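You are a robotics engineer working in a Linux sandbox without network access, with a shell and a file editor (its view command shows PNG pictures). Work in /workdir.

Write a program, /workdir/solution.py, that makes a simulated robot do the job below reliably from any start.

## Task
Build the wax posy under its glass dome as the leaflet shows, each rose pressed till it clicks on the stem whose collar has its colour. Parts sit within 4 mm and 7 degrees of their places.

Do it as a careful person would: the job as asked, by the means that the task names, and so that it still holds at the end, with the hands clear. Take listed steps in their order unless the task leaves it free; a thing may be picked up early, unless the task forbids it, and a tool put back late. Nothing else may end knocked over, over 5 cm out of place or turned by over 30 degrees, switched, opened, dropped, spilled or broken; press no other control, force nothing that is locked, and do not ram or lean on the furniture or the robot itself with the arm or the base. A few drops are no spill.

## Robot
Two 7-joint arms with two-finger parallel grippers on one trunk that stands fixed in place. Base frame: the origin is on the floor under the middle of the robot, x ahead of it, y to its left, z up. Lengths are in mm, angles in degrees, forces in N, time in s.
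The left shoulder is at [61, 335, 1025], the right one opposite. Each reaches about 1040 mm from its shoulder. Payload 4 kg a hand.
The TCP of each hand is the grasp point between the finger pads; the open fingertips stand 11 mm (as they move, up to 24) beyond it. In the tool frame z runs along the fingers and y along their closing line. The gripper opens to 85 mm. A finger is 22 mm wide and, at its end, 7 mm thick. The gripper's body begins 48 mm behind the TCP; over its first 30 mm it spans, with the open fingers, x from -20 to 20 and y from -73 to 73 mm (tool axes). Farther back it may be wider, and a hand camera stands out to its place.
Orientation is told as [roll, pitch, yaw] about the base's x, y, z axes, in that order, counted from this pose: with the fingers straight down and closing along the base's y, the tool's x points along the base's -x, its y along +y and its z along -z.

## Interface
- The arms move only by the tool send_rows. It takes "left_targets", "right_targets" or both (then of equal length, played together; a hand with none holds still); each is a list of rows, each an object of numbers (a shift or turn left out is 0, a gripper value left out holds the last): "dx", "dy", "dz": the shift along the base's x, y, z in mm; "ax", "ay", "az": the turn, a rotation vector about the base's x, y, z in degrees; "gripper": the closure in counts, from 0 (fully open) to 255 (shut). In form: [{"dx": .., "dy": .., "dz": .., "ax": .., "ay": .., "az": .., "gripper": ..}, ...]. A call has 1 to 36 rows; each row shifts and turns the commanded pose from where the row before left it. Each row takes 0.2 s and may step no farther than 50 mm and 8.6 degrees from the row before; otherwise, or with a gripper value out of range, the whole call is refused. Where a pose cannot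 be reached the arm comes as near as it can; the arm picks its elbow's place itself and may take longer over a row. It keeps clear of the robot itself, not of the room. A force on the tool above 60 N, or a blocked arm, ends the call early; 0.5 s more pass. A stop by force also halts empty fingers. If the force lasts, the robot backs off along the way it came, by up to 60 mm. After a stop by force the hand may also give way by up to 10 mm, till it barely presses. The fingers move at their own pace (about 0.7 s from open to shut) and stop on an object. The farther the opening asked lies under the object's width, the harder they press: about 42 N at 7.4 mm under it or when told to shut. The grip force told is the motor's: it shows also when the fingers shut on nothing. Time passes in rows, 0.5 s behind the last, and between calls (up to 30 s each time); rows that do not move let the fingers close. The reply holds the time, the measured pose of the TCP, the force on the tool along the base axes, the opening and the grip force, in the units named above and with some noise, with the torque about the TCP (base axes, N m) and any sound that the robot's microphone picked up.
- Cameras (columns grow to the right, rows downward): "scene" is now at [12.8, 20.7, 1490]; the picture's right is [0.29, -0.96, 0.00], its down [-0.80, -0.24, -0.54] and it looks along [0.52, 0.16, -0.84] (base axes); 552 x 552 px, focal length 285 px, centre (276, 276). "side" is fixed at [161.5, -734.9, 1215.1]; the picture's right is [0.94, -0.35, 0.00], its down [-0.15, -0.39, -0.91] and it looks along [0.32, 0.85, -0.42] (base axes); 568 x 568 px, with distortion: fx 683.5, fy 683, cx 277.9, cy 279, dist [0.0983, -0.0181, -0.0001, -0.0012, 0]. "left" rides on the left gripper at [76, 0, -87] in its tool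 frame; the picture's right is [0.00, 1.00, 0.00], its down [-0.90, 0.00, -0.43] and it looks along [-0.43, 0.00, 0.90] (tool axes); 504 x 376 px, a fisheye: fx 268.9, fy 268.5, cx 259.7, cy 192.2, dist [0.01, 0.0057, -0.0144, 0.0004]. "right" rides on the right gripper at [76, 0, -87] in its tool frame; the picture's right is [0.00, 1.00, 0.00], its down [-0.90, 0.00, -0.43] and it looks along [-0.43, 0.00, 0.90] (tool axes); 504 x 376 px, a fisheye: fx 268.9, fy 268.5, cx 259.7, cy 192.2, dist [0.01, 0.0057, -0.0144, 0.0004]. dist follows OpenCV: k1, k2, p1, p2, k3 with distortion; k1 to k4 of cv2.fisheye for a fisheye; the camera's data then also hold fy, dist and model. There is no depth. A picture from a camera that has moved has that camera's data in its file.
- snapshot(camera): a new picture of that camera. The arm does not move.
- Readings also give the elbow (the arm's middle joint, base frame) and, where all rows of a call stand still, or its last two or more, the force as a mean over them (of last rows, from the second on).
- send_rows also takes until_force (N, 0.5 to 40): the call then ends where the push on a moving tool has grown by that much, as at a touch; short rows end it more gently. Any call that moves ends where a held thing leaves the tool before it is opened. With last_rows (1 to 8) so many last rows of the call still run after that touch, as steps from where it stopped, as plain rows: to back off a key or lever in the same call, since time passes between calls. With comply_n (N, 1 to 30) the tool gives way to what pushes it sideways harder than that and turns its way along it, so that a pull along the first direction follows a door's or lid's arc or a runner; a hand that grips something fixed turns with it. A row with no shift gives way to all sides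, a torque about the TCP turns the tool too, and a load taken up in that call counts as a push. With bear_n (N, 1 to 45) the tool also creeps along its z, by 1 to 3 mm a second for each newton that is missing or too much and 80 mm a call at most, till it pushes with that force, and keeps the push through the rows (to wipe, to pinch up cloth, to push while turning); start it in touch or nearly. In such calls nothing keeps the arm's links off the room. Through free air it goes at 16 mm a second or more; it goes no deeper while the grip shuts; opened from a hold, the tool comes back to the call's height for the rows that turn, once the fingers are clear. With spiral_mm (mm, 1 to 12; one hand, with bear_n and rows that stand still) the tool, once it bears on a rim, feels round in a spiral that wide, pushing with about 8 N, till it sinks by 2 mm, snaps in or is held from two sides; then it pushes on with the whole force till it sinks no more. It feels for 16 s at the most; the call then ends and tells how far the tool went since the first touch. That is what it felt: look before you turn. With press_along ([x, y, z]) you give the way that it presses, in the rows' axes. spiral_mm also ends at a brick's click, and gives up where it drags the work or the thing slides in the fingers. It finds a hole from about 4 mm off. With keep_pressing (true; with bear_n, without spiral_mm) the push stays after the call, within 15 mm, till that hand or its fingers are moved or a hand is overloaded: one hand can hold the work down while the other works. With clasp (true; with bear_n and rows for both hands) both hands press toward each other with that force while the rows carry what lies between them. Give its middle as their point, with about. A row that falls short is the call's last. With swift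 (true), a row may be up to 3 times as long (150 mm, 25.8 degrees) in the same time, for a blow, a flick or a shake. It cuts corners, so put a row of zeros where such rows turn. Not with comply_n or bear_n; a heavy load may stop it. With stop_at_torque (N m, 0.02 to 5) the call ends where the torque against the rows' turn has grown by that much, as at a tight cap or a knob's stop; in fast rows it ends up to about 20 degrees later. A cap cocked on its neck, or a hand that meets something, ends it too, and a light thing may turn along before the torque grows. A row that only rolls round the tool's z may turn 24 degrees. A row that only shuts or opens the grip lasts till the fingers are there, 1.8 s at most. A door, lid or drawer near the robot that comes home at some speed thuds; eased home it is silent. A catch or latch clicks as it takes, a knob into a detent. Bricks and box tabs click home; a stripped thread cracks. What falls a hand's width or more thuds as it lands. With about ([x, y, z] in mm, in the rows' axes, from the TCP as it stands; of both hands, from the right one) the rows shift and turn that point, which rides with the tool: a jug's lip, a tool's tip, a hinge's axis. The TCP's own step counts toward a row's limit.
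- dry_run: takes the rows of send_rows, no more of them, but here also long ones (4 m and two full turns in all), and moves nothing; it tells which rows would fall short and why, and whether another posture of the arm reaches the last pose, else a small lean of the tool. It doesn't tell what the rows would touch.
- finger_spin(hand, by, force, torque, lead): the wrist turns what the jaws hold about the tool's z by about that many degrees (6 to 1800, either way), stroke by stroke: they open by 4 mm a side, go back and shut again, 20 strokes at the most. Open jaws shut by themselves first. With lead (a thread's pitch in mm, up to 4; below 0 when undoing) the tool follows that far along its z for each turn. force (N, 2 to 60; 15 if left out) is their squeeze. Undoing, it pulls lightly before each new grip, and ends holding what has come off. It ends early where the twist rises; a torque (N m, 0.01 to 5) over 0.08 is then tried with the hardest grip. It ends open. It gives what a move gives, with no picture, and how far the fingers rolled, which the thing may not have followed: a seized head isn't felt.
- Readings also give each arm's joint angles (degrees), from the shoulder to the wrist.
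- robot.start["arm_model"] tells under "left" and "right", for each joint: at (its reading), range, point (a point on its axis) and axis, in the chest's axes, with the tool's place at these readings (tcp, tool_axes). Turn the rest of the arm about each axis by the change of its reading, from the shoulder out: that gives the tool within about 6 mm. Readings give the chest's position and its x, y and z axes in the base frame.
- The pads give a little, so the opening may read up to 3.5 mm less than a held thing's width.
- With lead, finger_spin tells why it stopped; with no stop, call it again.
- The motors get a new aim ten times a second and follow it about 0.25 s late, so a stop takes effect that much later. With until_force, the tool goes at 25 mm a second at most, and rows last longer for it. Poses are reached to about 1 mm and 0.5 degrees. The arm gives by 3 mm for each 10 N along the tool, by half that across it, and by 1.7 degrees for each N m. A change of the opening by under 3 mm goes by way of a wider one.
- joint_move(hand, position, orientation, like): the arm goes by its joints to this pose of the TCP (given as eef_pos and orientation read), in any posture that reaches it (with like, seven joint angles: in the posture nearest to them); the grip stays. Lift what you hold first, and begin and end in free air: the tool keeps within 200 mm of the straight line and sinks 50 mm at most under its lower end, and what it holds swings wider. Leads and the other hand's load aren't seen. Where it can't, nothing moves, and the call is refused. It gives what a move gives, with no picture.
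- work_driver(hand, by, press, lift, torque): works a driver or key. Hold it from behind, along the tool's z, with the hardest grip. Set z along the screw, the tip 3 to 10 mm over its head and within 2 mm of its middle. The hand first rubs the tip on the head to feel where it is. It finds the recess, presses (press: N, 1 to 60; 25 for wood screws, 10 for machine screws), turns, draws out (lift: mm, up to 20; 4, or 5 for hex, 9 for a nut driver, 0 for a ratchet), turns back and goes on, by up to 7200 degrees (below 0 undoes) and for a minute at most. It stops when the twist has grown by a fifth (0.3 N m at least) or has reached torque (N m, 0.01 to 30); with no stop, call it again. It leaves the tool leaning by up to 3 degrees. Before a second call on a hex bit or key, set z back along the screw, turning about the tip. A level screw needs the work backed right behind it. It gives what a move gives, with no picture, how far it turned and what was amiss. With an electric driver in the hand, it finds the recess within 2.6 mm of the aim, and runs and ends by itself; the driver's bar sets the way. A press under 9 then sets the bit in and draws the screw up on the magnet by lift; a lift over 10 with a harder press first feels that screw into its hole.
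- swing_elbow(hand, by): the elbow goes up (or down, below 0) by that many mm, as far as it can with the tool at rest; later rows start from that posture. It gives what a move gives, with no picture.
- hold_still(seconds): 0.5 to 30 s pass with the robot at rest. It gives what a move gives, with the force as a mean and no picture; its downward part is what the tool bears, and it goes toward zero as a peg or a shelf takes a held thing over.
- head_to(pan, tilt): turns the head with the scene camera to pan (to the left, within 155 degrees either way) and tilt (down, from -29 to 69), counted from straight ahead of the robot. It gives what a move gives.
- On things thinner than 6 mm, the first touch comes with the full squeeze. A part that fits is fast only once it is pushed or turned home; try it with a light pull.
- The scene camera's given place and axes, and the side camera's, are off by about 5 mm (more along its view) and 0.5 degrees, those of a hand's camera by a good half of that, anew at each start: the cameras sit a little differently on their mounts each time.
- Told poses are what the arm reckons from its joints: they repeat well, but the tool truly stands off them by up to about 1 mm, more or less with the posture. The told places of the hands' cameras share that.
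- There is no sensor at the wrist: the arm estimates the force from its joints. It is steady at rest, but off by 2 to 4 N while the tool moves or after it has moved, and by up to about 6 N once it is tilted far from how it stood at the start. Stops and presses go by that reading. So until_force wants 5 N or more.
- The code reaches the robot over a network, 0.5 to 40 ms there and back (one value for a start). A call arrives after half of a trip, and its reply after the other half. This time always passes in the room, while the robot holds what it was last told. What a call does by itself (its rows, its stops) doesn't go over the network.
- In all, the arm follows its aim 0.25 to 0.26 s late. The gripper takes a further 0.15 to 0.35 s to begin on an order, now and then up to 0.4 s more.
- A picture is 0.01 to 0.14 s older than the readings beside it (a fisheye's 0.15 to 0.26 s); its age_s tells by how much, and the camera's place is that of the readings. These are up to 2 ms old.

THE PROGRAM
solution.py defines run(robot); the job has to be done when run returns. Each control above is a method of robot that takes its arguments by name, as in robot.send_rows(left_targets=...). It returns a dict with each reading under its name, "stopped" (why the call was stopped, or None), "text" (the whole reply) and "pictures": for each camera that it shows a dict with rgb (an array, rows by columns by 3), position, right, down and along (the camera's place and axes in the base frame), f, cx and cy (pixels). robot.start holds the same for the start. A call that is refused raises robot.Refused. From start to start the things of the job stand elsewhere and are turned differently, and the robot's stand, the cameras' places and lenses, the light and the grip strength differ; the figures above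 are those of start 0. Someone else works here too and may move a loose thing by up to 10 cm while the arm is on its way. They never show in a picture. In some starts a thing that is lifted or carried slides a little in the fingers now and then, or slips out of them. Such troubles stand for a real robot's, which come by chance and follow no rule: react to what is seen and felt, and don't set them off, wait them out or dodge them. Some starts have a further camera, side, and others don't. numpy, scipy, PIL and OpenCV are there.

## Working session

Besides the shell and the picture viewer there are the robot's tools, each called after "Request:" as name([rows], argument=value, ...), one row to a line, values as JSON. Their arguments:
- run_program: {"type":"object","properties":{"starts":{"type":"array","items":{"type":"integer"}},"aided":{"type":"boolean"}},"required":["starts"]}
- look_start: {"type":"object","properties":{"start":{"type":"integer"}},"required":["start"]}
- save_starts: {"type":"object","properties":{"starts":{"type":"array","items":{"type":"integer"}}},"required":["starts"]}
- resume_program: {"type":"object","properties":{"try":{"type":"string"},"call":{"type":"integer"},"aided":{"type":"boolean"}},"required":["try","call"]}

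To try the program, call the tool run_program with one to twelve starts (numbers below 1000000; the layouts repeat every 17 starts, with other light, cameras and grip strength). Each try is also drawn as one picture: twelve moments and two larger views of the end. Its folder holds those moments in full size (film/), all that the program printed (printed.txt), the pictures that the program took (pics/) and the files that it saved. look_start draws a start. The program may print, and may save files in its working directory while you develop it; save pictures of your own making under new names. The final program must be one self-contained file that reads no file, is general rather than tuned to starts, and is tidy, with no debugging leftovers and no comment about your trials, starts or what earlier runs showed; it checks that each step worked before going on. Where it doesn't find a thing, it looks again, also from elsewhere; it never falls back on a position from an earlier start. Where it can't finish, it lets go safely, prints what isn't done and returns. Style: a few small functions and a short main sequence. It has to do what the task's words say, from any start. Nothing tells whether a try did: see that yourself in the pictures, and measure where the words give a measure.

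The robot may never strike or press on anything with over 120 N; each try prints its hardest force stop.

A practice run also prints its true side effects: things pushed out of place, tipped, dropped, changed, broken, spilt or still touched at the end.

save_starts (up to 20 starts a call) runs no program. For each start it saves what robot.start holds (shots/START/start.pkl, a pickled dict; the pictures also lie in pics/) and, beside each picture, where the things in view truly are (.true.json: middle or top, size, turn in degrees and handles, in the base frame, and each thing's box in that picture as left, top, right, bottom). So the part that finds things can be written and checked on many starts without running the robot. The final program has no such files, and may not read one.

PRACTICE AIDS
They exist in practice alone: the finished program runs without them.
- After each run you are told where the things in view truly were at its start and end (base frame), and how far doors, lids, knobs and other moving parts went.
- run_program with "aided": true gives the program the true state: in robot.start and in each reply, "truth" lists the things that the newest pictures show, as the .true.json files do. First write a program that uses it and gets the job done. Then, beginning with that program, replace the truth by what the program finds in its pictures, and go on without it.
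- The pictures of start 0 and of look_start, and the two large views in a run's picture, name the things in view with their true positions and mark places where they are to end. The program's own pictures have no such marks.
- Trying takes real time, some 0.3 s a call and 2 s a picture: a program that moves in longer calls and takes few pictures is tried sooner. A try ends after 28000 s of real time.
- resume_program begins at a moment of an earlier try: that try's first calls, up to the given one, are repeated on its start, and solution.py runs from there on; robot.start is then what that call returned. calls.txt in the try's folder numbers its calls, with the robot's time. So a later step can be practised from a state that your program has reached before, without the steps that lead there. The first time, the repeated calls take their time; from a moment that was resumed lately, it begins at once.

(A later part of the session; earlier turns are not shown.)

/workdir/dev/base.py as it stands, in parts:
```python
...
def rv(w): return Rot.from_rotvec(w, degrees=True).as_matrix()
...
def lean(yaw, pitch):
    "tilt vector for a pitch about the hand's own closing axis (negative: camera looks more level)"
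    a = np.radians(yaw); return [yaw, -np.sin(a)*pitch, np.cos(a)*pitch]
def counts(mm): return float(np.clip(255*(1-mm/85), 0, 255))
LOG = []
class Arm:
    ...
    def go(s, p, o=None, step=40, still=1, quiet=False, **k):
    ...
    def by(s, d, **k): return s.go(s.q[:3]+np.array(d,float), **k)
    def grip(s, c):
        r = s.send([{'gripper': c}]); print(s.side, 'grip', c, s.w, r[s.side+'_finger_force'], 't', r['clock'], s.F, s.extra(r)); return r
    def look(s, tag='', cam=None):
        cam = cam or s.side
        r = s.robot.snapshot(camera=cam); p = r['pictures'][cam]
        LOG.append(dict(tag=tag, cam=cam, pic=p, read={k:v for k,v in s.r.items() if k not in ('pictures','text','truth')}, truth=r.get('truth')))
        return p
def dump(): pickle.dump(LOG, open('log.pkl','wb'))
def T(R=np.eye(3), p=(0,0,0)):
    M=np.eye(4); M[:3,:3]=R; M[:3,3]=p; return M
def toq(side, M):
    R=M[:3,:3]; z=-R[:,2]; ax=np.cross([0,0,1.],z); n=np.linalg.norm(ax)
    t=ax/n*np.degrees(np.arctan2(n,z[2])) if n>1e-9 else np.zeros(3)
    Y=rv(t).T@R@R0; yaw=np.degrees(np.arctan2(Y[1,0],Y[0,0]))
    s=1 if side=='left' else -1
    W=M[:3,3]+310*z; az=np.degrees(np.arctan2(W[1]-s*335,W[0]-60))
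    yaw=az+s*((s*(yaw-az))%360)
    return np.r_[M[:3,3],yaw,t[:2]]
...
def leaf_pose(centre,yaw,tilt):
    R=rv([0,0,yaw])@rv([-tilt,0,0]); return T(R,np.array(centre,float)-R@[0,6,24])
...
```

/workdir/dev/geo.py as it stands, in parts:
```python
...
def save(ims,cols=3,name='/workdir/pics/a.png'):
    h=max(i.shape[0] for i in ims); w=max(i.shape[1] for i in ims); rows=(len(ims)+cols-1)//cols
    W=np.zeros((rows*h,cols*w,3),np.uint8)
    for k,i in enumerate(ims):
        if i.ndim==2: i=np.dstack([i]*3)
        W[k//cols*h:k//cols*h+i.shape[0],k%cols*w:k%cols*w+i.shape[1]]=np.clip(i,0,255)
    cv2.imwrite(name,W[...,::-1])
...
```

```bash
cd /workdir; cat truth.txt | head -120
```

```text
== start 0 [450.8, 90.9, 1039.7] [478.8, -258.8, 1070.9] [0.1, 0.1, 0.0] [0.0, -0.1, -0.1] [16.7, 57.0] [0.0, 0.0, 1024.8] {'scene': ((552, 552), 285.2), 'right': ((376, 504), 268.9), 'left': ((376, 504), 268.9), 'side': ((568, 568), 683.5)} [  12.8   20.7 1490. ]
    glass dome [400.0, 353.0, 831.0] [117.0, 117.0, 183.0] 123.0 0 [740.0, 923.0]
    green stem holder [296.0, 169.0, 756.0] [92.0, 92.0, 32.0] -112.0 0 [740.0, 772.0]
    leaflet [634.0, 70.0, 888.0] [420.0, 115.0, 296.0] -90.0 0 [740.0, 1036.0]
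    long stem [459.0, -61.0, 784.0] [10.0, 10.0, 68.0] -90.0 0 [750.0, 818.0]
    medium stem [459.0, -101.0, 777.0] [10.0, 10.0, 55.0] -90.0 0 [750.0, 805.0]
    pink wax rose [344.0, -129.0, 767.0] [39.0, 38.0, 34.0] 18.0 0 [750.0, 784.0]
    red wax rose [334.0, 13.0, 757.0] [39.0, 38.0, 34.0] -61.0 0 [740.0, 774.0]
    short stem [459.0, -21.0, 771.0] [10.0, 10.0, 42.0] -90.0 0 [750.0, 792.0]
    stem rest [459.0, -81.0, 752.0] [160.0, 40.0, 24.0] -90.0 0 [740.0, 764.0]
    tall stem [459.0, -141.0, 798.0] [10.0, 10.0, 97.0] -90.0 0 [750.0, 847.0]
    walnut base [450.0, 100.0, 753.0] [144.0, 144.0, 27.0] -90.0 0 [740.0, 767.0]
    wax leaf [298.0, -172.0, 743.0] [23.0, 19.0, 48.0] 12.0 73 [726.0, 759.0]
    wax leaf [334.0, -186.0, 743.0] [23.0, 19.0, 48.0] 94.0 73 [726.0, 759.0]
    wax leaf [614.0, -176.0, 743.0] [23.0, 19.0, 48.0] -28.0 73 [726.0, 759.0]
    white wax rose [368.0, -63.0, 767.0] [39.0, 38.0, 34.0] 138.0 0 [750.0, 784.0]
    yellow wax rose [499.0, -200.0, 757.0] [39.0, 38.0, 34.0] -104.0 0 [740.0, 774.0]
== start 1 [483.3, 248.3, 1030.2] [423.3, -179.2, 1062.2] [0.0, 0.0, -0.1] [0.1, 0.0, 0.1] [14.1, 62.7] [-0.0, 0.2, 1024.9] {'scene': ((552, 552), 272.2), 'right': ((376, 504), 268.9), 'left': ((376, 504), 268.9), 'side': ((568, 568), 690.2)} [   7.1   15.9 1483.1]
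    glass dome [431.0, 387.0, 831.0] [117.0, 117.0, 183.0] -145.0 0 [740.0, 923.0]
    green stem holder [309.0, 73.0, 756.0] [92.0, 92.0, 32.0] 164.0 0 [740.0, 772.0]
    leaflet [632.0, 9.0, 888.0] [420.0, 115.0, 296.0] -87.0 0 [740.0, 1036.0]
    long stem [460.0, -107.0, 784.0] [10.0, 10.0, 68.0] -91.0 0 [750.0, 818.0]
    medium stem [459.0, -147.0, 777.0] [10.0, 10.0, 55.0] -91.0 0 [750.0, 805.0]
    pink wax rose [330.0, -249.0, 757.0] [39.0, 38.0, 34.0] -52.0 0 [740.0, 774.0]
    red wax rose [317.0, -23.0, 757.0] [39.0, 38.0, 34.0] 163.0 0 [740.0, 774.0]
    rose rest [350.0, -140.0, 749.0] [110.0, 110.0, 18.0] -90.0 0 [740.0, 758.0]
    short stem [460.0, -67.0, 771.0] [10.0, 10.0, 42.0] -91.0 0 [750.0, 792.0]
    stem rest [459.0, -127.0, 752.0] [160.0, 40.0, 24.0] -91.0 0 [740.0, 764.0]
    tall stem [458.0, -187.0, 798.0] [10.0, 10.0, 97.0] -91.0 0 [750.0, 847.0]
    wax leaf [414.0, -246.0, 743.0] [23.0, 19.0, 48.0] 17.0 73 [726.0, 759.0]
    wax leaf [417.0, 215.0, 743.0] [23.0, 19.0, 48.0] 20.0 73 [726.0, 759.0]
    wax leaf [528.0, -27.0, 743.0] [23.0, 19.0, 48.0] -8.0 73 [726.0, 759.0]
    white wax rose [490.0, 259.0, 757.0] [39.0, 38.0, 34.0] -36.0 0 [740.0, 774.0]
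    yellow wax rose [632.0, -255.0, 757.0] [39.0, 38.0, 34.0] -63.0 0 [740.0, 774.0]
== start 2 [451.0, 88.0, 1072.0] [541.5, -385.5, 1034.0] [0.0, 0.0, 0.0] [-0.1, 0.0, 0.1] [3.3, 57.3] [-0.1, 0.0, 1024.8] {'scene': ((552, 552), 275.3), 'right': ((376, 504), 268.9), 'left': ((376, 504), 268.9), 'side': ((568, 568), 625.6)} [  15.5    4.1 1489.6]
    glass dome [570.0, 217.0, 831.0] [117.0, 117.0, 183.0] 164.0 0 [740.0, 923.0]
    green stem holder [419.0, 199.0, 756.0] [92.0, 92.0, 32.0] -180.0 0 [740.0, 772.0]
    leaflet [739.0, 38.0, 888.0] [420.0, 115.0, 296.0] -91.0 0 [740.0, 1036.0]
    long stem [560.0, -125.0, 784.0] [10.0, 10.0, 68.0] -90.0 0 [750.0, 818.0]
    medium stem [560.0, -165.0, 777.0] [10.0, 10.0, 55.0] -90.0 0 [750.0, 805.0]
    pink wax rose [418.0, -34.0, 757.0] [39.0, 38.0, 34.0] -164.0 0 [740.0, 774.0]
    red wax rose [459.0, -190.0, 767.0] [39.0, 38.0, 34.0] 50.0 0 [750.0, 784.0]
    rose rest [459.0, -172.0, 749.0] [110.0, 110.0, 18.0] -98.0 0 [740.0, 758.0]
    short stem [560.0, -85.0, 771.0] [10.0, 10.0, 42.0] -90.0 0 [750.0, 792.0]
    tall stem [560.0, -205.0, 798.0] [10.0, 10.0, 97.0] -90.0 0 [750.0, 847.0]
    walnut base [550.0, 50.0, 753.0] [144.0, 144.0, 27.0] -90.0 0 [740.0, 767.0]
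    wax leaf [431.0, 93.0, 743.0] [23.0, 19.0, 48.0] -15.0 73 [726.0, 759.0]
    wax leaf [611.0, -275.0, 743.0] [23.0, 19.0, 48.0] -132.0 73 [726.0, 759.0]
    wax leaf [643.0, -228.0, 743.0] [23.0, 19.0, 48.0] 21.0 73 [726.0, 759.0]
    white wax rose [377.0, -159.0, 757.0] [39.0, 38.0, 34.0] 8.0 0 [740.0, 774.0]
    yellow wax rose [454.0, -274.0, 757.0] [39.0, 38.0, 34.0] 13.0 0 [740.0, 774.0]
== start 3 [420.8, 185.8, 1084.6] [498.8, -216.6, 1038.0] [0.0, 0.0, 0.0] [0.0, -0.5, 0.4] [7.4, 47.6] [0.1, -0.0, 1024.8] {'scene': ((552, 552), 284.2), 'right': ((376, 504), 268.9), 'left': ((376, 504), 268.9), 'side': ((568, 568), 530.3)} [  24.9   10.6 1502.6]
    glass dome [629.0, 332.0, 831.0] [117.0, 117.0, 183.0] -141.0 0 [740.0, 923.0]
    green stem holder [446.0, 239.0, 756.0] [92.0, 92.0, 32.0] 47.0 0 [740.0, 772.0]
    leaf rest [675.0, -135.0, 751.0] [140.0, 40.0, 21.0] -90.0 0 [740.0, 761.0]
    long stem [614.0, -101.0, 784.0] [10.0, 10.0, 68.0] -90.0 0 [750.0, 818.0]
    medium stem [614.0, -141.0, 777.0] [10.0, 10.0, 55.0] -90.0 0 [750.0, 805.0]
    pink wax rose [601.0, -262.0, 757.0] [39.0, 38.0, 34.0] 174.0 0 [740.0, 774.0]
    red wax rose [535.0, -249.0, 757.0] [39.0, 38.0, 34.0] -126.0 0 [740.0, 774.0]
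    rose rest [518.0, -132.0, 749.0] [110.0, 110.0, 18.0] -92.0 0 [740.0, 758.0]
    short stem [614.0, -61.0, 771.0] [10.0, 10.0, 42.0] -90.0 0 [750.0, 792.0]
    stem rest [614.0, -121.0, 752.0] [160.0, 40.0, 24.0] -90.0 0 [740.0, 764.0]
    tall stem [615.0, -181.0, 798.0] [10.0, 10.0, 97.0] -90.0 0 [750.0, 847.0]
    wax leaf [470.0, 35.0, 743.0] [23.0, 19.0, 48.0] 117.0 73 [726.0, 759.0]
    wax leaf [478.0, 141.0, 743.0] [23.0, 19.0, 48.0] -11.0 73 [726.0, 759.0]
    wax leaf [809.0, -286.0, 740.0] [23.0, 19.0, 48.0] -174.0 79 [726.0, 754.0]
    white wax rose [679.0, -256.0, 757.0] [39.0, 38.0, 34.0] -69.0 0 [740.0, 774.0]
    yellow wax rose [464.0, -110.0, 767.0] [39.0, 38.0, 34.0] 133.0 0 [750.0, 784.0]
== start 4 [516.1, 170.2, 1011.0] [494.1, -226.2, 994.1] [0.0, 0.1, 0.2] [0.0, 0.0, 0.0] [6.1, 57.6] [0.1, 0.0, 1024.8] {'scene': ((552, 552), 234.8), 'right': ((376, 504), 268.9), 'left': ((376, 504), 268.9), 'side': ((568, 568), 752.5)} [  14.7    7.5 1489.1]
    glass dome [455.0, 348.0, 831.0] [117.0, 117.0, 183.0] -127.0 0 [740.0, 923.0]
    green stem holder [372.0, 193.0, 756.0] [92.0, 92.0, 32.0] -99.0 0 [740.0, 772.0]
    leaf rest [525.0, -135.0, 751.0] [140.0, 40.0, 21.0] -90.0 0 [740.0, 761.0]
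    leaflet [639.0, 3.0, 888.0] [420.0, 115.0, 296.0] -91.0 0 [740.0, 1036.0]
    long stem [459.0, -104.0, 784.0] [10.0, 10.0, 68.0] -97.0 0 [750.0, 818.0]
    medium stem [454.0, -143.0, 777.0] [10.0, 10.0, 55.0] -97.0 0 [750.0, 805.0]
    pink wax rose [333.0, -171.0, 767.0] [39.0, 38.0, 34.0] 85.0 0 [750.0, 784.0]
    red wax rose [332.0, -27.0, 757.0] [39.0, 38.0, 34.0] 130.0 0 [740.0, 774.0]
    short stem [464.0, -64.0, 771.0] [10.0, 10.0, 42.0] -97.0 0 [750.0, 792.0]
    stem rest [456.0, -124.0, 752.0] [160.0, 40.0, 24.0] -97.0 0 [740.0, 764.0]
    tall stem [449.0, -183.0, 798.0] [10.0, 10.0, 97.0] -97.0 0 [750.0, 847.0]
    wax leaf [392.0, -212.0, 743.0] [23.0, 19.0, 48.0] 7.0 73 [726.0, 759.0]
    wax leaf [486.0, -256.0, 743.0] [23.0, 19.0, 48.0] 74.0 73 [726.0, 759.0]
    wax leaf [648.0, -267.0, 743.0] [23.0, 19.0, 48.0] -118.0 73 [726.0, 759.0]
    white wax rose [317.0, 48.0, 757.0] [39.0, 38.0, 34.0] -129.0 0 [740.0, 774.0]
    yellow wax rose [298.0, -244.0, 757.0] [39.0, 38.0, 34.0] 100.0 0 [740.0, 774.0]
== start 5 [488.2, 238.6, 1005.9] [443.8, -120.1, 1038.1] [0.0, 0.0, 0.0] [0.0, 0.0, 0.0] [6.4, 59.0] [0.2, 0.1, 1024.7] {'scene': ((552, 552), 223.5), 'right': ((376, 504), 268.9), 'left': ((376, 504), 268.9), 'side': ((568, 568), 718.0)} [  13.2    7.8 1487.6]
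    glass dome [464.0, 315.0, 831.0] [117.0, 117.0, 183.0] -100.0 0 [740.0, 923.0]
    green stem holder [323.0, 362.0, 756.0] [92.0, 92.0, 32.0] 96.0 0 [740.0, 772.0]
    leaflet [635.0, 94.0, 888.0] [420.0, 115.0, 296.0] -90.0 0 [740.0, 1036.0]
    long stem [470.0, -56.0, 784.0] [10.0, 10.0, 68.0] -90.0 0 [750.0, 818.0]
    medium stem [470.0, -96.0, 777.0] [10.0, 10.0, 55.0] -90.0 0 [750.0, 805.0]
    pink wax rose [377.0, -87.0, 767.0] [39.0, 38.0, 34.0] 60.0 0 [750.0, 784.0]
    red wax rose [285.0, -204.0, 757.0] [39.0, 38.0, 34.0] 50.0 0 [740.0, 774.0]
    short stem [470.0, -16.0, 771.0] [10.0, 10.0, 42.0] -90.0 0 [750.0, 792.0]
    stem rest [470.0, -76.0, 752.0] [160.0, 40.0, 24.0] -90.0 0 [740.0, 764.0]
    tall stem [470.0, -136.0, 798.0] [10.0, 10.0, 97.0] -90.0 0 [750.0, 847.0]
    walnut base [450.0, 100.0, 753.0] [144.0, 144.0, 27.0] -90.0 0 [740.0, 767.0]
    wax leaf [316.0, 248.0, 743.0] [23.0, 19.0, 48.0] 44.0 73 [726.0, 759.0]
    wax leaf [372.0, 18.0, 743.0] [23.0, 19.0, 48.0] 15.0 73 [726.0, 759.0]
    wax leaf [504.0, -190.0, 743.0] [23.0, 19.0, 48.0] 36.0 73 [726.0, 759.0]
    white wax rose [309.0, 28.0, 757.0] [39.0, 38.0, 34.0] 118.0 0 [740.0, 774.0]
    yellow wax rose [381.0, -187.0, 757.0] [39.0, 38.0, 34.0] 42.0 0 [740.0, 774.0]
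== start 6 [437.7, 139.6, 1051.8] [477.7, -257.8, 1027.9] [0.0, 0.0, 0.0] [0.0, 0.0, 0.2] [6.8, 59.3] [0.0, -0.0, 1024.7] {'scene': ((552, 552), 246.6), 'right': ((376, 504), 268.9), 'left': ((376, 504), 268.9), 'side': ((568, 568), 759.0)} [  12.8    8.2 1487.2]
    glass dome [478.0, 236.0, 831.0] [117.0, 117.0, 183.0] -96.0 0 [740.0, 923.0]
    green stem holder [329.0, 318.0, 756.0] [92.0, 92.0, 32.0] 56.0 0 [740.0, 772.0]
    leaf rest [525.0, -135.0, 751.0] [140.0, 40.0, 21.0] -90.0 0 [740.0, 761.0]
    leaflet [630.0, 59.0, 888.0] [420.0, 115.0, 296.0] -90.0 0 [740.0, 1036.0]
    long stem [452.0, -109.0, 784.0] [10.0, 10.0, 68.0] -95.0 0 [750.0, 818.0]
    medium stem [449.0, -149.0, 777.0] [10.0, 10.0, 55.0] -95.0 0 [750.0, 805.0]
    pink wax rose [488.0, -264.0, 757.0] [39.0, 38.0, 34.0] -105.0 0 [740.0, 774.0]
    red wax rose [330.0, 154.0, 757.0] [39.0, 38.0, 34.0] 149.0 0 [740.0, 774.0]
    short stem [456.0, -70.0, 771.0] [10.0, 10.0, 42.0] -95.0 0 [750.0, 792.0]
    stem rest [451.0, -129.0, 752.0] [160.0, 40.0, 24.0] -95.0 0 [740.0, 764.0]
    tall stem [446.0, -189.0, 798.0] [10.0, 10.0, 97.0] -95.0 0 [750.0, 847.0]
    wax leaf [431.0, -257.0, 743.0] [23.0, 19.0, 48.0] -145.0 73 [726.0, 759.0]
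    wax leaf [509.0, -108.0, 748.0] [23.0, 19.0, 48.0] 95.0 85 [736.0, 759.0]
    wax leaf [533.0, -234.0, 743.0] [23.0, 19.0, 48.0] 120.0 73 [726.0, 759.0]
    white wax rose [329.0, 54.0, 757.0] [39.0, 38.0, 34.0] 146.0 0 [740.0, 774.0]
    yellow wax rose [342.0, -272.0, 757.0] [39.0, 38.0, 34.0] -20.0 0 [740.0, 774.0]
== start 7 [491.8, 232.4, 1053.3] [492.8, -230.3, 1042.8] [0.0, 0.0, 0.2] [-0.1, -0.1, 0.1] [11.1, 62.3] [-0.0, 0.1, 1024.7] {'scene': ((552, 552), 271.9), 'right': ((376, 504), 268.9), 'left': ((376, 504), 268.9), 'side': ((568, 568), 623.3)} [   8.4   12.6 1483.6]
```

```bash
cd /workdir; python3 - <<'E'
import sys; sys.path.insert(0,'dev')
from geo import *
ims=[]
for s in (1,18,35):
    L=pickle.load(open(f'runs/007_start{s}/log.pkl','rb'))
    for l in L[1:7]:
        im=l['pic']['rgb'][::-1,::-1]
        im=cv2.resize(np.ascontiguousarray(im[100:250,170:320]),None,fx=2.2,fy=2.2,interpolation=cv2.INTER_CUBIC)
        cv2.putText(im,f"{s} {l['tag']}",(5,15),0,0.5,(255,255,0)); ims.append(im)
save(ims,6)
E
```

```text
(no output)
```

View /workdir/pics/a.png

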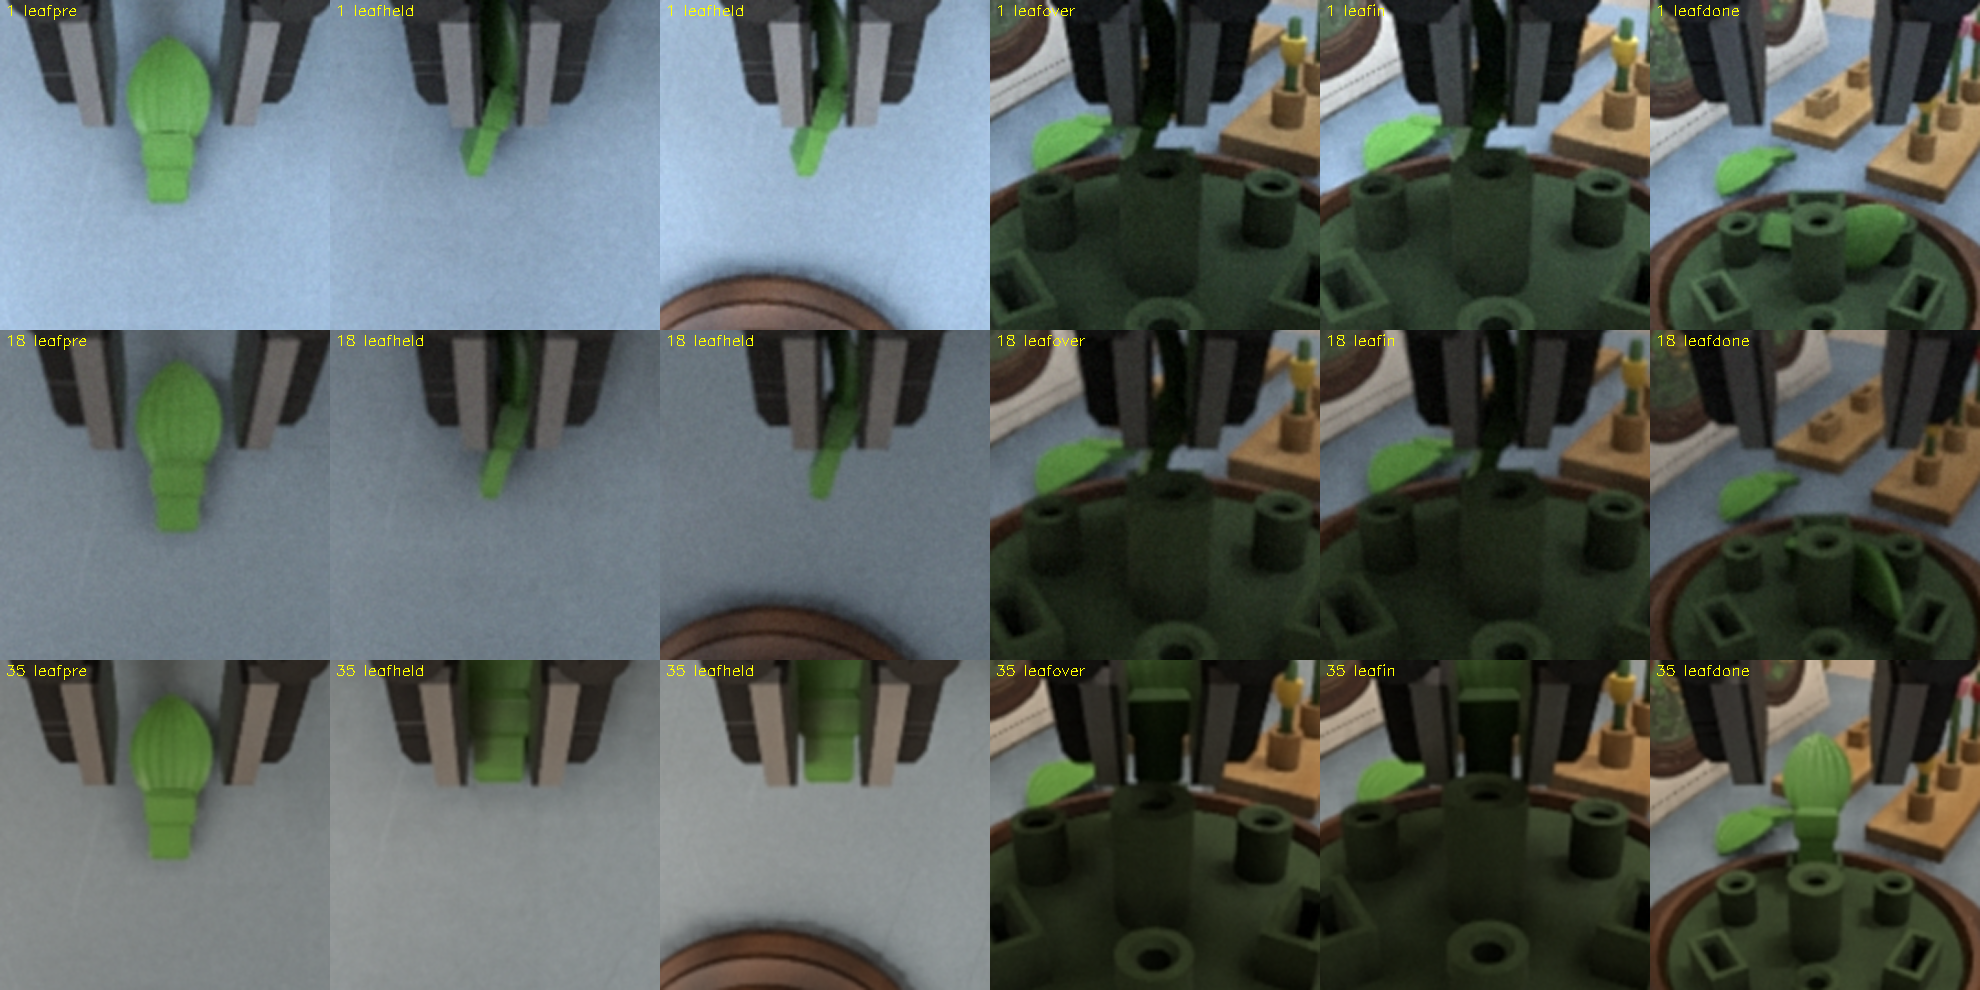

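```bash
cd /workdir; cat dev/base.py > solution.py; cat >> solution.py <<'E'
def blade_grasp(beta, K=(0,3,33), d=(6,5), cam=1):
    b=np.array([0,-np.sin(np.radians(beta)),np.cos(np.radians(beta))]); u=np.array([0,-b[2],b[1]])
    x=cam*u; z=-b
    return T(np.c_[x,np.cross(z,x),z], np.array(K)+(11-d[0])*u+(23.6-d[1])*b)
def run(robot):
    t0=time.time(); rng=np.random.default_rng()
    L, R = Arm(robot,'left'), Arm(robot,'right')
    def goM(A,M,d=(0,0,0),**k):
        q=toq(A.side,M); return A.go(q[:3]+np.array(d,float),q[3:],quiet=True,**k)
    def leaf(A,tag,near):
        A.look(tag); c=[t for t in LOG[-1]['truth'] if 'wax leaf' in t['name']]
        t=min(c,key=lambda t:np.linalg.norm(np.array(t['centre'])-near)); return t['centre'],t['yaw'],t['tilt']
    import builtins; out=[]; pr=lambda *a: out.append(' '.join(map(str,a)))
    globals()['print']=lambda *a,**k:None
    R.go([330,-420,1000],lean(-90,0),quiet=True)
    L.go([309,73,900],lean(74,0),quiet=True); L.grip(counts(26)); L.go([309,73,783],quiet=True); L.grip(255); L.by([0,0,60],quiet=True)
    L.go([450,50,843],lean(60,0),quiet=True); L.go([450,50,812],quiet=True)
    L.go([450,50,790],until_force=20,step=5); L.grip(counts(34)); L.by([0,0,60],still=3,quiet=True); L.look('placed')
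    beta=float(rng.choice([20,28,36])); zk=float(rng.choice([30,33,36])); h=float(rng.choice([1,2.5])); cl=float(rng.choice([255,counts(19)]))
    tau=np.radians(73-beta); hk=3.2-0.956*(3-6)+0.292*(33-24); d=(hk-h)/(np.sin(tau)+np.cos(tau))
    pr('beta',beta,'zk',zk,'h',h,'close',cl,'d',round(d,1))
    G=blade_grasp(beta,(0,3+0.305*(zk-33),zk),(d,d)); P=leaf_pose([417,215,743.2],20,73)@G
    L.go([417,215,1000],toq('left',P)[3:],quiet=True); goM(L,P,(0,0,200))
    goM(L,P,-40*P[:3,2],still=3); L.look('leafpre'); goM(L,P,still=2); pr('F',L.F); r=L.grip(cl); pr('w',L.w,r['left_finger_force'],L.F,leaf(L,'leafheld',L.p))
    L.by([0,0,80],still=3,quiet=True); pr('lifted',L.w,leaf(L,'leafheld',L.p))
    a=300; e=np.array([np.cos(np.radians(a)),np.sin(np.radians(a)),0]); S=T(rv([0,0,a-90]),np.array([450,50,762])+32*e)@G
    goM(L,S,(0,0,80)); goM(L,S,(0,0,16),still=3); pr('over',leaf(L,'leafover',L.p),'want',(np.array([450,50,762+16+24])+38*e).round(1))
    for off in (-3,-2,-1,0,1,2,3,0):
        goM(L,S,off*e+[0,0,16],still=1); r=goM(L,S,off*e+[0,0,-3],until_force=6,step=3)
        pr('off',off,'got',((L.p-S[:3,3])@e).round(1),'dz',(L.p-S[:3,3])[2].round(1),L.F,L.w,leaf(L,'leafin',L.p))
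        if off==0 and len(out)>10: break
        L.go([*L.q[:2],S[2,3]+16],quiet=True,still=0)
    L.grip(counts(32)); goM(L,S,-70*S[:3,2],still=3); pr('done',leaf(L,'leafdone',L.p))
    dump(); builtins.print('\n'.join(out)); builtins.print('wall',time.time()-t0)
E
```

```text
(no output)
```

Request:
run_program(starts=[1,18,35,52,69,86], aided=true)

```text
start 1: the program ran to its end; ended at 68 s after 58 calls; force stops 0; side effects: none; picture: runs/008_start1/film.png
truly, at the start (base frame, mm): green stem holder middle [309.0, 73.0, 756.0], turned 164.0 degrees; short stem middle [460.0, -67.0, 771.0], turned -91.0 degrees; medium stem middle [459.0, -147.0, 777.0], turned -91.0 degrees; long stem middle [460.0, -107.0, 784.0], turned -91.0 degrees; tall stem middle [458.0, -187.0, 798.0], turned -91.0 degrees; wax leaf middle [414.0, -246.0, 743.0], turned 17.0 degrees; wax leaf middle [417.0, 215.0, 743.0], turned 20.0 degrees; wax leaf middle [528.0, -27.0, 743.0], turned -8.0 degrees; glass dome middle [431.0, 387.0, 831.0], turned -145.0 degrees; yellow wax rose middle [632.0, -255.0, 757.0], turned -63.0 degrees; red wax rose middle [317.0, -23.0, 757.0], turned 163.0 degrees; pink wax rose middle [330.0, -249.0, 757.0], turned -52.0 degrees; white wax rose middle [490.0, 259.0, 757.0], turned -36.0 degrees; stem rest middle [459.0, -127.0, 752.0], turned -91.0 degrees; rose rest middle [350.0, -140.0, 749.0], turned -90.0 degrees; leaflet middle [632.0, 9.0, 888.0], turned -87.0 degrees
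truly, at the end (base frame, mm): green stem holder middle [450.0, 50.0, 774.0], turned 151.0 degrees; short stem middle [460.0, -67.0, 771.0], turned -91.0 degrees; medium stem middle [459.0, -147.0, 777.0], turned -91.0 degrees; long stem middle [460.0, -107.0, 784.0], turned -91.0 degrees; tall stem middle [458.0, -187.0, 798.0], turned -91.0 degrees; wax leaf middle [414.0, -246.0, 743.0], turned 17.0 degrees; wax leaf middle [396.0, 231.0, 748.0], turned 20.0 degrees; wax leaf middle [528.0, -27.0, 743.0], turned -8.0 degrees; glass dome middle [444.0, 409.0, 831.0], turned -145.0 degrees; yellow wax rose middle [632.0, -255.0, 757.0], turned -63.0 degrees; red wax rose middle [317.0, -23.0, 757.0], turned 163.0 degrees; pink wax rose middle [330.0, -249.0, 757.0], turned -52.0 degrees; white wax rose middle [490.0, 259.0, 757.0], turned -36.0 degrees; walnut base middle [450.0, 50.0, 753.0], turned -90.0 degrees; leaflet middle [632.0, 9.0, 888.0], turned -87.0 degrees; stem rest middle [459.0, -127.0, 752.0], turned -91.0 degrees
beta 20.0 zk 33.0 h 2.5 close 255.0 d 4.4
F [-2.9 -2.5 -0.2]
w 22.9 30.9 [-2.8 -2.5 -0.2] ([416.0, 215.0, 743.0], 20.0, 73)
lifted 22.9 ([417.0, 215.0, 823.0], 20.0, 73)
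over ([528.0, -27.0, 743.0], -8.0, 73) want [469.   17.1 802. ]
off -3 got -3.7 dz -3.8 [-1.9 -1.4  0.4] 0.0 ([528.0, -27.0, 743.0], -8.0, 73)
off -2 got -3.5 dz -3.5 [-0.8 -0.7  0.4] 0.0 ([528.0, -27.0, 743.0], -8.0, 73)
off -1 got -2.7 dz -3.5 [-0.2 -1.5 -0.2] 0.0 ([528.0, -27.0, 743.0], -8.0, 73)
off 0 got -1.5 dz -3.6 [-1.5 -1.   0. ] 0.0 ([528.0, -27.0, 743.0], -8.0, 73)
off 1 got -0.3 dz -3.8 [-2.6 -0.9 -0.5] 0.0 ([528.0, -27.0, 743.0], -8.0, 73)
off 2 got 0.7 dz -3.0 [-1.9 -0.8 -0.5] 0.0 ([528.0, -27.0, 743.0], -8.0, 73)
off 3 got 2.1 dz -3.3 [-0.6 -0.2 -0.2] 0.0 ([528.0, -27.0, 743.0], -8.0, 73)
off 0 got -1.5 dz -2.8 [-1.1 -0.9 -0.3] 0.0 ([528.0, -27.0, 743.0], -8.0, 73)
done ([528.0, -27.0, 743.0], -8.0, 73)
wall 53.26970410346985

start 18: the program ran to its end; ended at 67 s after 58 calls; force stops 0; side effects: none; picture: runs/008_start18/film.png
truly, at the start (base frame, mm): green stem holder middle [309.0, 73.0, 756.0], turned 164.0 degrees; short stem middle [460.0, -67.0, 771.0], turned -91.0 degrees; medium stem middle [459.0, -147.0, 777.0], turned -91.0 degrees; long stem middle [460.0, -107.0, 784.0], turned -91.0 degrees; tall stem middle [458.0, -187.0, 798.0], turned -91.0 degrees; wax leaf middle [414.0, -246.0, 743.0], turned 17.0 degrees; wax leaf middle [417.0, 215.0, 743.0], turned 20.0 degrees; wax leaf middle [528.0, -27.0, 743.0], turned -8.0 degrees; glass dome middle [430.0, 387.0, 831.0], turned -145.0 degrees; yellow wax rose middle [632.0, -254.0, 757.0], turned -63.0 degrees; red wax rose middle [317.0, -23.0, 757.0], turned 163.0 degrees; pink wax rose middle [330.0, -249.0, 757.0], turned -52.0 degrees; white wax rose middle [490.0, 260.0, 757.0], turned -36.0 degrees; leaflet middle [632.0, 9.0, 888.0], turned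 -87.0 degrees; leaf rest middle [525.0, -135.0, 751.0], turned -90.0 degrees; stem rest middle [459.0, -127.0, 752.0], turned -91.0 degrees
truly, at the end (base frame, mm): green stem holder middle [449.0, 51.0, 774.0], turned 151.0 degrees; short stem middle [460.0, -67.0, 771.0], turned -91.0 degrees; medium stem middle [459.0, -147.0, 777.0], turned -91.0 degrees; long stem middle [460.0, -107.0, 784.0], turned -91.0 degrees; tall stem middle [458.0, -187.0, 798.0], turned -91.0 degrees; wax leaf middle [414.0, -246.0, 743.0], turned 17.0 degrees; wax leaf middle [442.0, 33.0, 779.0], turned -92.0 degrees; wax leaf middle [528.0, -27.0, 743.0], turned -8.0 degrees; glass dome middle [439.0, 399.0, 831.0], turned -146.0 degrees; yellow wax rose middle [632.0, -254.0, 757.0], turned -63.0 degrees; red wax rose middle [317.0, -23.0, 757.0], turned 163.0 degrees; pink wax rose middle [330.0, -249.0, 757.0], turned -52.0 degrees; white wax rose middle [490.0, 260.0, 757.0], turned -36.0 degrees; walnut base middle [450.0, 50.0, 753.0], turned -90.0 degrees; leaflet middle [632.0, 9.0, 888.0], turned -87.0 degrees; stem rest middle [459.0, -127.0, 752.0], turned -91.0 degrees
beta 28.0 zk 36.0 h 1.0 close 255.0 d 5.4
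F [-1.   0.3  0.4]
w 22.8 36.5 [-0.9  0.4  0.3] ([417.0, 215.0, 743.0], 20.0, 73)
lifted 22.8 ([416.0, 215.0, 823.0], 20.0, 73)
over ([469.0, 17.0, 802.0], -149.0, 1) want [469.   17.1 802. ]
off -3 got -0.8 dz 1.8 [-0.3 -0.4  1.6] 22.8 ([468.0, 18.0, 788.0], -149.0, 1)
off -2 got -1.4 dz 2.0 [-0.1  0.   0.9] 22.8 ([468.0, 19.0, 788.0], -149.0, 3)
off -1 got -1.4 dz 2.1 [-1.1  0.8  0.3] 22.8 ([468.0, 19.0, 788.0], -149.0, 3)
off 0 got 0.0 dz 2.1 [-0.8  1.   1.5] 22.8 ([469.0, 18.0, 788.0], -149.0, 3)
off 1 got 1.4 dz -2.0 [-0.6 -1.4  3.2] 0.0 ([459.0, 36.0, 791.0], -149.0, 64)
off 2 got 1.5 dz -3.0 [-0.2  0.6  0.8] 0.0 ([458.0, 37.0, 791.0], -149.0, 64)
off 3 got 2.6 dz -3.5 [-0.1  0.5  0.5] 0.0 ([458.0, 37.0, 791.0], -149.0, 64)
off 0 got -0.4 dz -1.4 [ 0.9 -1.   4.2] 0.0 ([458.0, 37.0, 791.0], -149.0, 64)
done ([442.0, 33.0, 779.0], -92.0, 111)
wall 61.22010254859924

start 35: the program ran to its end; ended at 68 s after 58 calls; force stops 0; side effects: none; picture: runs/008_start35/film.png
truly, at the start (base frame, mm): green stem holder middle [309.0, 73.0, 756.0], turned 164.0 degrees; short stem middle [460.0, -67.0, 771.0], turned -91.0 degrees; medium stem middle [459.0, -147.0, 777.0], turned -91.0 degrees; long stem middle [460.0, -107.0, 784.0], turned -91.0 degrees; tall stem middle [458.0, -187.0, 798.0], turned -91.0 degrees; wax leaf middle [414.0, -246.0, 743.0], turned 17.0 degrees; wax leaf middle [417.0, 215.0, 743.0], turned 20.0 degrees; wax leaf middle [528.0, -27.0, 743.0], turned -8.0 degrees; glass dome middle [430.0, 387.0, 831.0], turned -145.0 degrees; yellow wax rose middle [632.0, -254.0, 757.0], turned -63.0 degrees; red wax rose middle [317.0, -23.0, 757.0], turned 163.0 degrees; pink wax rose middle [330.0, -249.0, 757.0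], turned -52.0 degrees; white wax rose middle [490.0, 260.0, 757.0], turned -36.0 degrees; stem rest middle [459.0, -127.0, 752.0], turned -91.0 degrees; leaflet middle [632.0, 9.0, 888.0], turned -87.0 degrees; rose rest middle [350.0, -140.0, 749.0], turned -90.0 degrees
truly, at the end (base frame, mm): green stem holder middle [449.0, 51.0, 777.0], turned 150.0 degrees; short stem middle [460.0, -67.0, 771.0], turned -91.0 degrees; medium stem middle [459.0, -147.0, 777.0], turned -91.0 degrees; long stem middle [460.0, -107.0, 784.0], turned -91.0 degrees; tall stem middle [458.0, -187.0, 798.0], turned -91.0 degrees; wax leaf middle [414.0, -246.0, 743.0], turned 17.0 degrees; wax leaf middle [470.0, 16.0, 788.0], turned -150.0 degrees; wax leaf middle [528.0, -27.0, 743.0], turned -8.0 degrees; glass dome middle [431.0, 387.0, 831.0], turned -144.0 degrees; yellow wax rose middle [632.0, -254.0, 757.0], turned -63.0 degrees; red wax rose middle [317.0, -23.0, 757.0], turned 163.0 degrees; pink wax rose middle [330.0, -249.0, 757.0], turned -52.0 degrees; white wax rose middle [490.0, 260.0, 757.0], turned -36.0 degrees; walnut base middle [450.0, 50.0, 753.0], turned -90.0 degrees; leaflet middle [632.0, 9.0, 888.0], turned -87.0 degrees; stem rest middle [459.0, -127.0, 752.0], turned -91.0 degrees
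beta 36.0 zk 33.0 h 2.5 close 255.0 d 4.4
F [ 2.5 -3.8  2.3]
w 22.8 31.7 [ 2.2 -3.6  2. ] ([417.0, 215.0, 743.0], 20.0, 73)
lifted 22.8 ([416.0, 215.0, 823.0], 20.0, 73)
over ([470.0, 16.0, 803.0], -148.0, 1) want [469.   17.1 802. ]
off -3 got -1.5 dz 1.2 [ 2.2 -1.8  1.2] 22.8 ([469.0, 18.0, 788.0], -148.0, 0)
off -2 got -1.0 dz 1.2 [ 2.7 -2.7  2.2] 22.8 ([468.0, 17.0, 788.0], -148.0, 1)
off -1 got -0.8 dz 1.4 [ 0.7 -4.3  0.8] 22.8 ([468.0, 17.0, 788.0], -148.0, 1)
off 0 got 0.3 dz 1.1 [ 2.4 -2.2  0.1] 22.8 ([470.0, 16.0, 788.0], -148.0, 1)
off 1 got 1.1 dz 1.1 [ 0.4 -2.3  0. ] 22.8 ([469.0, 16.0, 787.0], -149.0, 2)
off 2 got 1.7 dz 0.9 [ 1.2 -0.9  1. ] 22.8 ([470.0, 15.0, 787.0], -148.0, 4)
off 3 got 3.2 dz 1.3 [ 2.1 -1.   0.8] 22.8 ([470.0, 15.0, 787.0], -148.0, 6)
off 0 got 0.5 dz 1.6 [ 1.7 -3.5  2.5] 22.8 ([469.0, 17.0, 788.0], -148.0, 7)
done ([470.0, 16.0, 788.0], -150.0, 9)
wall 64.0276186466217

start 52: the program ran to its end; ended at 65 s after 58 calls; force stops 0; side effects: none; picture: runs/008_start52/film.png
truly, at the start (base frame, mm): green stem holder middle [309.0, 73.0, 756.0], turned 164.0 degrees; short stem middle [460.0, -67.0, 771.0], turned -91.0 degrees; medium stem middle [459.0, -147.0, 777.0], turned -91.0 degrees; long stem middle [460.0, -107.0, 784.0], turned -91.0 degrees; tall stem middle [458.0, -187.0, 798.0], turned -91.0 degrees; wax leaf middle [414.0, -246.0, 743.0], turned 17.0 degrees; wax leaf middle [417.0, 215.0, 743.0], turned 20.0 degrees; wax leaf middle [528.0, -27.0, 743.0], turned -8.0 degrees; glass dome middle [431.0, 387.0, 831.0], turned -145.0 degrees; yellow wax rose middle [632.0, -255.0, 757.0], turned -63.0 degrees; red wax rose middle [317.0, -23.0, 757.0], turned 163.0 degrees; pink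 wax rose middle [330.0, -249.0, 757.0], turned -52.0 degrees; white wax rose middle [490.0, 259.0, 757.0], turned -36.0 degrees; leaflet middle [632.0, 9.0, 888.0], turned -87.0 degrees; stem rest middle [459.0, -127.0, 752.0], turned -91.0 degrees; leaf rest middle [525.0, -135.0, 751.0], turned -90.0 degrees
truly, at the end (base frame, mm): green stem holder middle [450.0, 49.0, 774.0], turned 151.0 degrees; short stem middle [460.0, -67.0, 771.0], turned -91.0 degrees; medium stem middle [459.0, -147.0, 777.0], turned -91.0 degrees; long stem middle [460.0, -107.0, 784.0], turned -91.0 degrees; tall stem middle [458.0, -187.0, 798.0], turned -91.0 degrees; wax leaf middle [414.0, -246.0, 743.0], turned 17.0 degrees; wax leaf middle [467.0, 22.0, 775.0], turned -149.0 degrees; wax leaf middle [528.0, -27.0, 743.0], turned -8.0 degrees; glass dome middle [432.0, 388.0, 831.0], turned -145.0 degrees; yellow wax rose middle [632.0, -255.0, 757.0], turned -63.0 degrees; red wax rose middle [317.0, -23.0, 757.0], turned 163.0 degrees; pink wax rose middle [330.0, -249.0, 757.0], turned -52.0 degrees; white wax rose middle [490.0, 259.0, 757.0], turned -36.0 degrees; walnut base middle [450.0, 50.0, 753.0], turned -90.0 degrees; leaflet middle [632.0, 9.0, 888.0], turned -87.0 degrees; stem rest middle [459.0, -127.0, 752.0], turned -91.0 degrees
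beta 36.0 zk 36.0 h 1.0 close 255.0 d 5.5
F [-1.3  0.7  0.1]
w 22.8 21.6 [-1.3  0.9  0.1] ([417.0, 215.0, 743.0], 20.0, 73)
lifted 22.8 ([417.0, 216.0, 823.0], 20.0, 73)
over ([471.0, 17.0, 803.0], -149.0, 1) want [469.   17.1 802. ]
off -3 got -1.2 dz 12.5 [-2.3  0.9  0.6] 22.8 ([470.0, 20.0, 799.0], -149.0, 1)
off -2 got -2.3 dz 12.5 [-1.4 -0.3  1.3] 22.8 ([467.0, 19.0, 799.0], -149.0, 2)
off -1 got -0.9 dz 12.3 [-1.1 -0.5  1.4] 22.8 ([469.0, 19.0, 799.0], -149.0, 3)
off 0 got -0.3 dz 12.2 [-1.5 -0.7  0.2] 22.8 ([469.0, 18.0, 799.0], -150.0, 4)
off 1 got 1.3 dz 11.9 [-1.9 -0.2  1. ] 22.8 ([469.0, 18.0, 798.0], -149.0, 8)
off 2 got 1.8 dz 11.6 [-1.9 -0.2  0.4] 22.8 ([470.0, 18.0, 798.0], -149.0, 11)
off 3 got 3.2 dz 10.8 [-0.8  0.6  1.5] 22.8 ([470.0, 17.0, 797.0], -149.0, 15)
off 0 got -0.6 dz -1.1 [-3.4  2.2  3.8] 22.8 ([468.0, 20.0, 785.0], -149.0, 17)
done ([467.0, 22.0, 775.0], -149.0, 58)
wall 56.12299561500549

start 69: the program ran to its end; ended at 63 s after 58 calls; force stops 0; side effects: none; picture: runs/008_start69/film.png
truly, at the start (base frame, mm): green stem holder middle [309.0, 73.0, 756.0], turned 164.0 degrees; short stem middle [460.0, -67.0, 771.0], turned -91.0 degrees; medium stem middle [459.0, -147.0, 777.0], turned -91.0 degrees; long stem middle [460.0, -107.0, 784.0], turned -91.0 degrees; tall stem middle [458.0, -187.0, 798.0], turned -91.0 degrees; wax leaf middle [414.0, -246.0, 743.0], turned 17.0 degrees; wax leaf middle [417.0, 215.0, 743.0], turned 20.0 degrees; wax leaf middle [528.0, -27.0, 743.0], turned -8.0 degrees; glass dome middle [431.0, 387.0, 831.0], turned -145.0 degrees; yellow wax rose middle [632.0, -255.0, 757.0], turned -63.0 degrees; red wax rose middle [317.0, -23.0, 757.0], turned 163.0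 degrees; pink wax rose middle [330.0, -249.0, 757.0], turned -52.0 degrees; white wax rose middle [490.0, 259.0, 757.0], turned -36.0 degrees; leaf rest middle [525.0, -135.0, 751.0], turned -90.0 degrees; stem rest middle [459.0, -127.0, 752.0], turned -91.0 degrees; leaflet middle [632.0, 9.0, 888.0], turned -87.0 degrees
truly, at the end (base frame, mm): green stem holder middle [449.0, 50.0, 774.0], turned 152.0 degrees; short stem middle [460.0, -67.0, 771.0], turned -91.0 degrees; medium stem middle [459.0, -147.0, 777.0], turned -91.0 degrees; long stem middle [460.0, -107.0, 784.0], turned -91.0 degrees; tall stem middle [458.0, -187.0, 798.0], turned -91.0 degrees; wax leaf middle [414.0, -246.0, 743.0], turned 17.0 degrees; wax leaf middle [470.0, 16.0, 787.0], turned -148.0 degrees; wax leaf middle [528.0, -27.0, 743.0], turned -8.0 degrees; glass dome middle [443.0, 410.0, 831.0], turned -136.0 degrees; yellow wax rose middle [632.0, -255.0, 757.0], turned -63.0 degrees; red wax rose middle [317.0, -23.0, 757.0], turned 163.0 degrees; pink wax rose middle [330.0, -249.0, 757.0], turned -52.0 degrees; white wax rose middle [490.0, 259.0, 757.0], turned -36.0 degrees; walnut base middle [450.0, 50.0, 753.0], turned -90.0 degrees; leaflet middle [632.0, 9.0, 888.0], turned -87.0 degrees; stem rest middle [459.0, -127.0, 752.0], turned -91.0 degrees
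beta 20.0 zk 36.0 h 2.5 close 255.0 d 4.4
F [-3.   0.7  2. ]
w 22.8 27.3 [-2.9  0.7  1.9] ([417.0, 215.0, 743.0], 20.0, 73)
lifted 22.8 ([416.0, 214.0, 823.0], 20.0, 73)
over ([469.0, 19.0, 801.0], -148.0, 0) want [469.   17.1 802. ]
off -3 got -3.7 dz 13.5 [-1.2  0.2  0.8] 22.8 ([468.0, 21.0, 799.0], -148.0, 1)
off -2 got -1.8 dz 13.3 [-2.  -0.1  0.7] 22.8 ([468.0, 19.0, 799.0], -148.0, 2)
off -1 got -0.6 dz 13.2 [-2.2  0.9  1.5] 22.8 ([469.0, 19.0, 799.0], -148.0, 2)
off 0 got -0.0 dz 13.2 [-1.5  0.6  1.9] 22.8 ([468.0, 18.0, 799.0], -148.0, 2)
off 1 got 0.7 dz 1.9 [-1.5 -0.5  2.6] 22.8 ([470.0, 18.0, 788.0], -148.0, 2)
off 2 got 2.1 dz 1.9 [-2.1  0.7  1.8] 22.8 ([470.0, 16.0, 788.0], -148.0, 2)
off 3 got 2.6 dz 1.8 [-2.7 -0.2  2.1] 22.8 ([470.0, 16.0, 788.0], -148.0, 2)
off 0 got 0.8 dz 1.7 [-2.  -0.1  2. ] 22.8 ([470.0, 18.0, 788.0], -148.0, 1)
done ([470.0, 16.0, 787.0], -148.0, 4)
wall 54.200836420059204

start 86: the program ran to its end; ended at 61 s after 58 calls; force stops 0; side effects: none; picture: runs/008_start86/film.png
truly, at the start (base frame, mm): green stem holder middle [309.0, 73.0, 756.0], turned 164.0 degrees; short stem middle [460.0, -67.0, 771.0], turned -91.0 degrees; medium stem middle [459.0, -147.0, 777.0], turned -91.0 degrees; long stem middle [460.0, -107.0, 784.0], turned -91.0 degrees; tall stem middle [458.0, -187.0, 798.0], turned -91.0 degrees; wax leaf middle [414.0, -246.0, 743.0], turned 17.0 degrees; wax leaf middle [417.0, 215.0, 743.0], turned 20.0 degrees; wax leaf middle [528.0, -27.0, 743.0], turned -8.0 degrees; glass dome middle [430.0, 387.0, 831.0], turned -145.0 degrees; yellow wax rose middle [632.0, -254.0, 757.0], turned -63.0 degrees; red wax rose middle [317.0, -23.0, 757.0], turned 163.0 degrees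; pink wax rose middle [330.0, -249.0, 757.0], turned -52.0 degrees; white wax rose middle [490.0, 260.0, 757.0], turned -36.0 degrees; leaflet middle [632.0, 9.0, 888.0], turned -87.0 degrees; leaf rest middle [525.0, -135.0, 751.0], turned -90.0 degrees; stem rest middle [459.0, -127.0, 752.0], turned -91.0 degrees
truly, at the end (base frame, mm): green stem holder middle [450.0, 50.0, 774.0], turned 151.0 degrees; short stem middle [460.0, -67.0, 771.0], turned -91.0 degrees; medium stem middle [459.0, -147.0, 777.0], turned -91.0 degrees; long stem middle [460.0, -107.0, 784.0], turned -91.0 degrees; tall stem middle [458.0, -187.0, 798.0], turned -91.0 degrees; wax leaf middle [414.0, -246.0, 743.0], turned 17.0 degrees; wax leaf middle [467.0, 21.0, 773.0], turned -149.0 degrees; wax leaf middle [528.0, -27.0, 743.0], turned -8.0 degrees; glass dome middle [441.0, 395.0, 831.0], turned -145.0 degrees; yellow wax rose middle [632.0, -254.0, 757.0], turned -63.0 degrees; red wax rose middle [317.0, -23.0, 757.0], turned 163.0 degrees; pink wax rose middle [330.0, -249.0, 757.0], turned -52.0 degrees; white wax rose middle [490.0, 260.0, 757.0], turned -36.0 degrees; walnut base middle [450.0, 50.0, 753.0], turned -90.0 degrees; leaflet middle [632.0, 9.0, 888.0], turned -87.0 degrees; stem rest middle [459.0, -127.0, 752.0], turned -91.0 degrees
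beta 28.0 zk 30.0 h 1.0 close 255.0 d 5.4
F [-1.2 -0.6 -1. ]
w 22.8 31.4 [-1.5 -0.8 -1.2] ([417.0, 215.0, 743.0], 19.0, 73)
lifted 22.8 ([417.0, 215.0, 823.0], 19.0, 73)
over ([469.0, 19.0, 803.0], -152.0, 1) want [469.   17.1 802. ]
off -3 got -3.5 dz 12.9 [-2.3 -1.5  0.4] 22.8 ([468.0, 21.0, 799.0], -152.0, 1)
off -2 got -2.1 dz 12.7 [-1.9 -0.7  0.6] 22.8 ([467.0, 19.0, 799.0], -151.0, 2)
off -1 got -0.9 dz 12.6 [-1.8 -0.9  0.7] 22.8 ([468.0, 18.0, 799.0], -152.0, 3)
off 0 got 0.4 dz 12.6 [-2.  -0.8  0.1] 22.8 ([468.0, 17.0, 799.0], -152.0, 3)
off 1 got 0.5 dz 12.3 [-1.6 -0.6 -0.4] 22.8 ([468.0, 18.0, 798.0], -151.0, 6)
off 2 got 1.8 dz 12.3 [-2.9 -0.2  1.1] 22.8 ([469.0, 17.0, 798.0], -152.0, 9)
off 3 got 3.6 dz 11.7 [-1.6 -0.3  0.1] 22.8 ([469.0, 16.0, 797.0], -152.0, 12)
off 0 got -1.7 dz -0.2 [-2.2 -1.1 -0.1] 22.8 ([467.0, 21.0, 786.0], -151.0, 14)
done ([467.0, 21.0, 773.0], -149.0, 82)
wall 57.41632008552551
```

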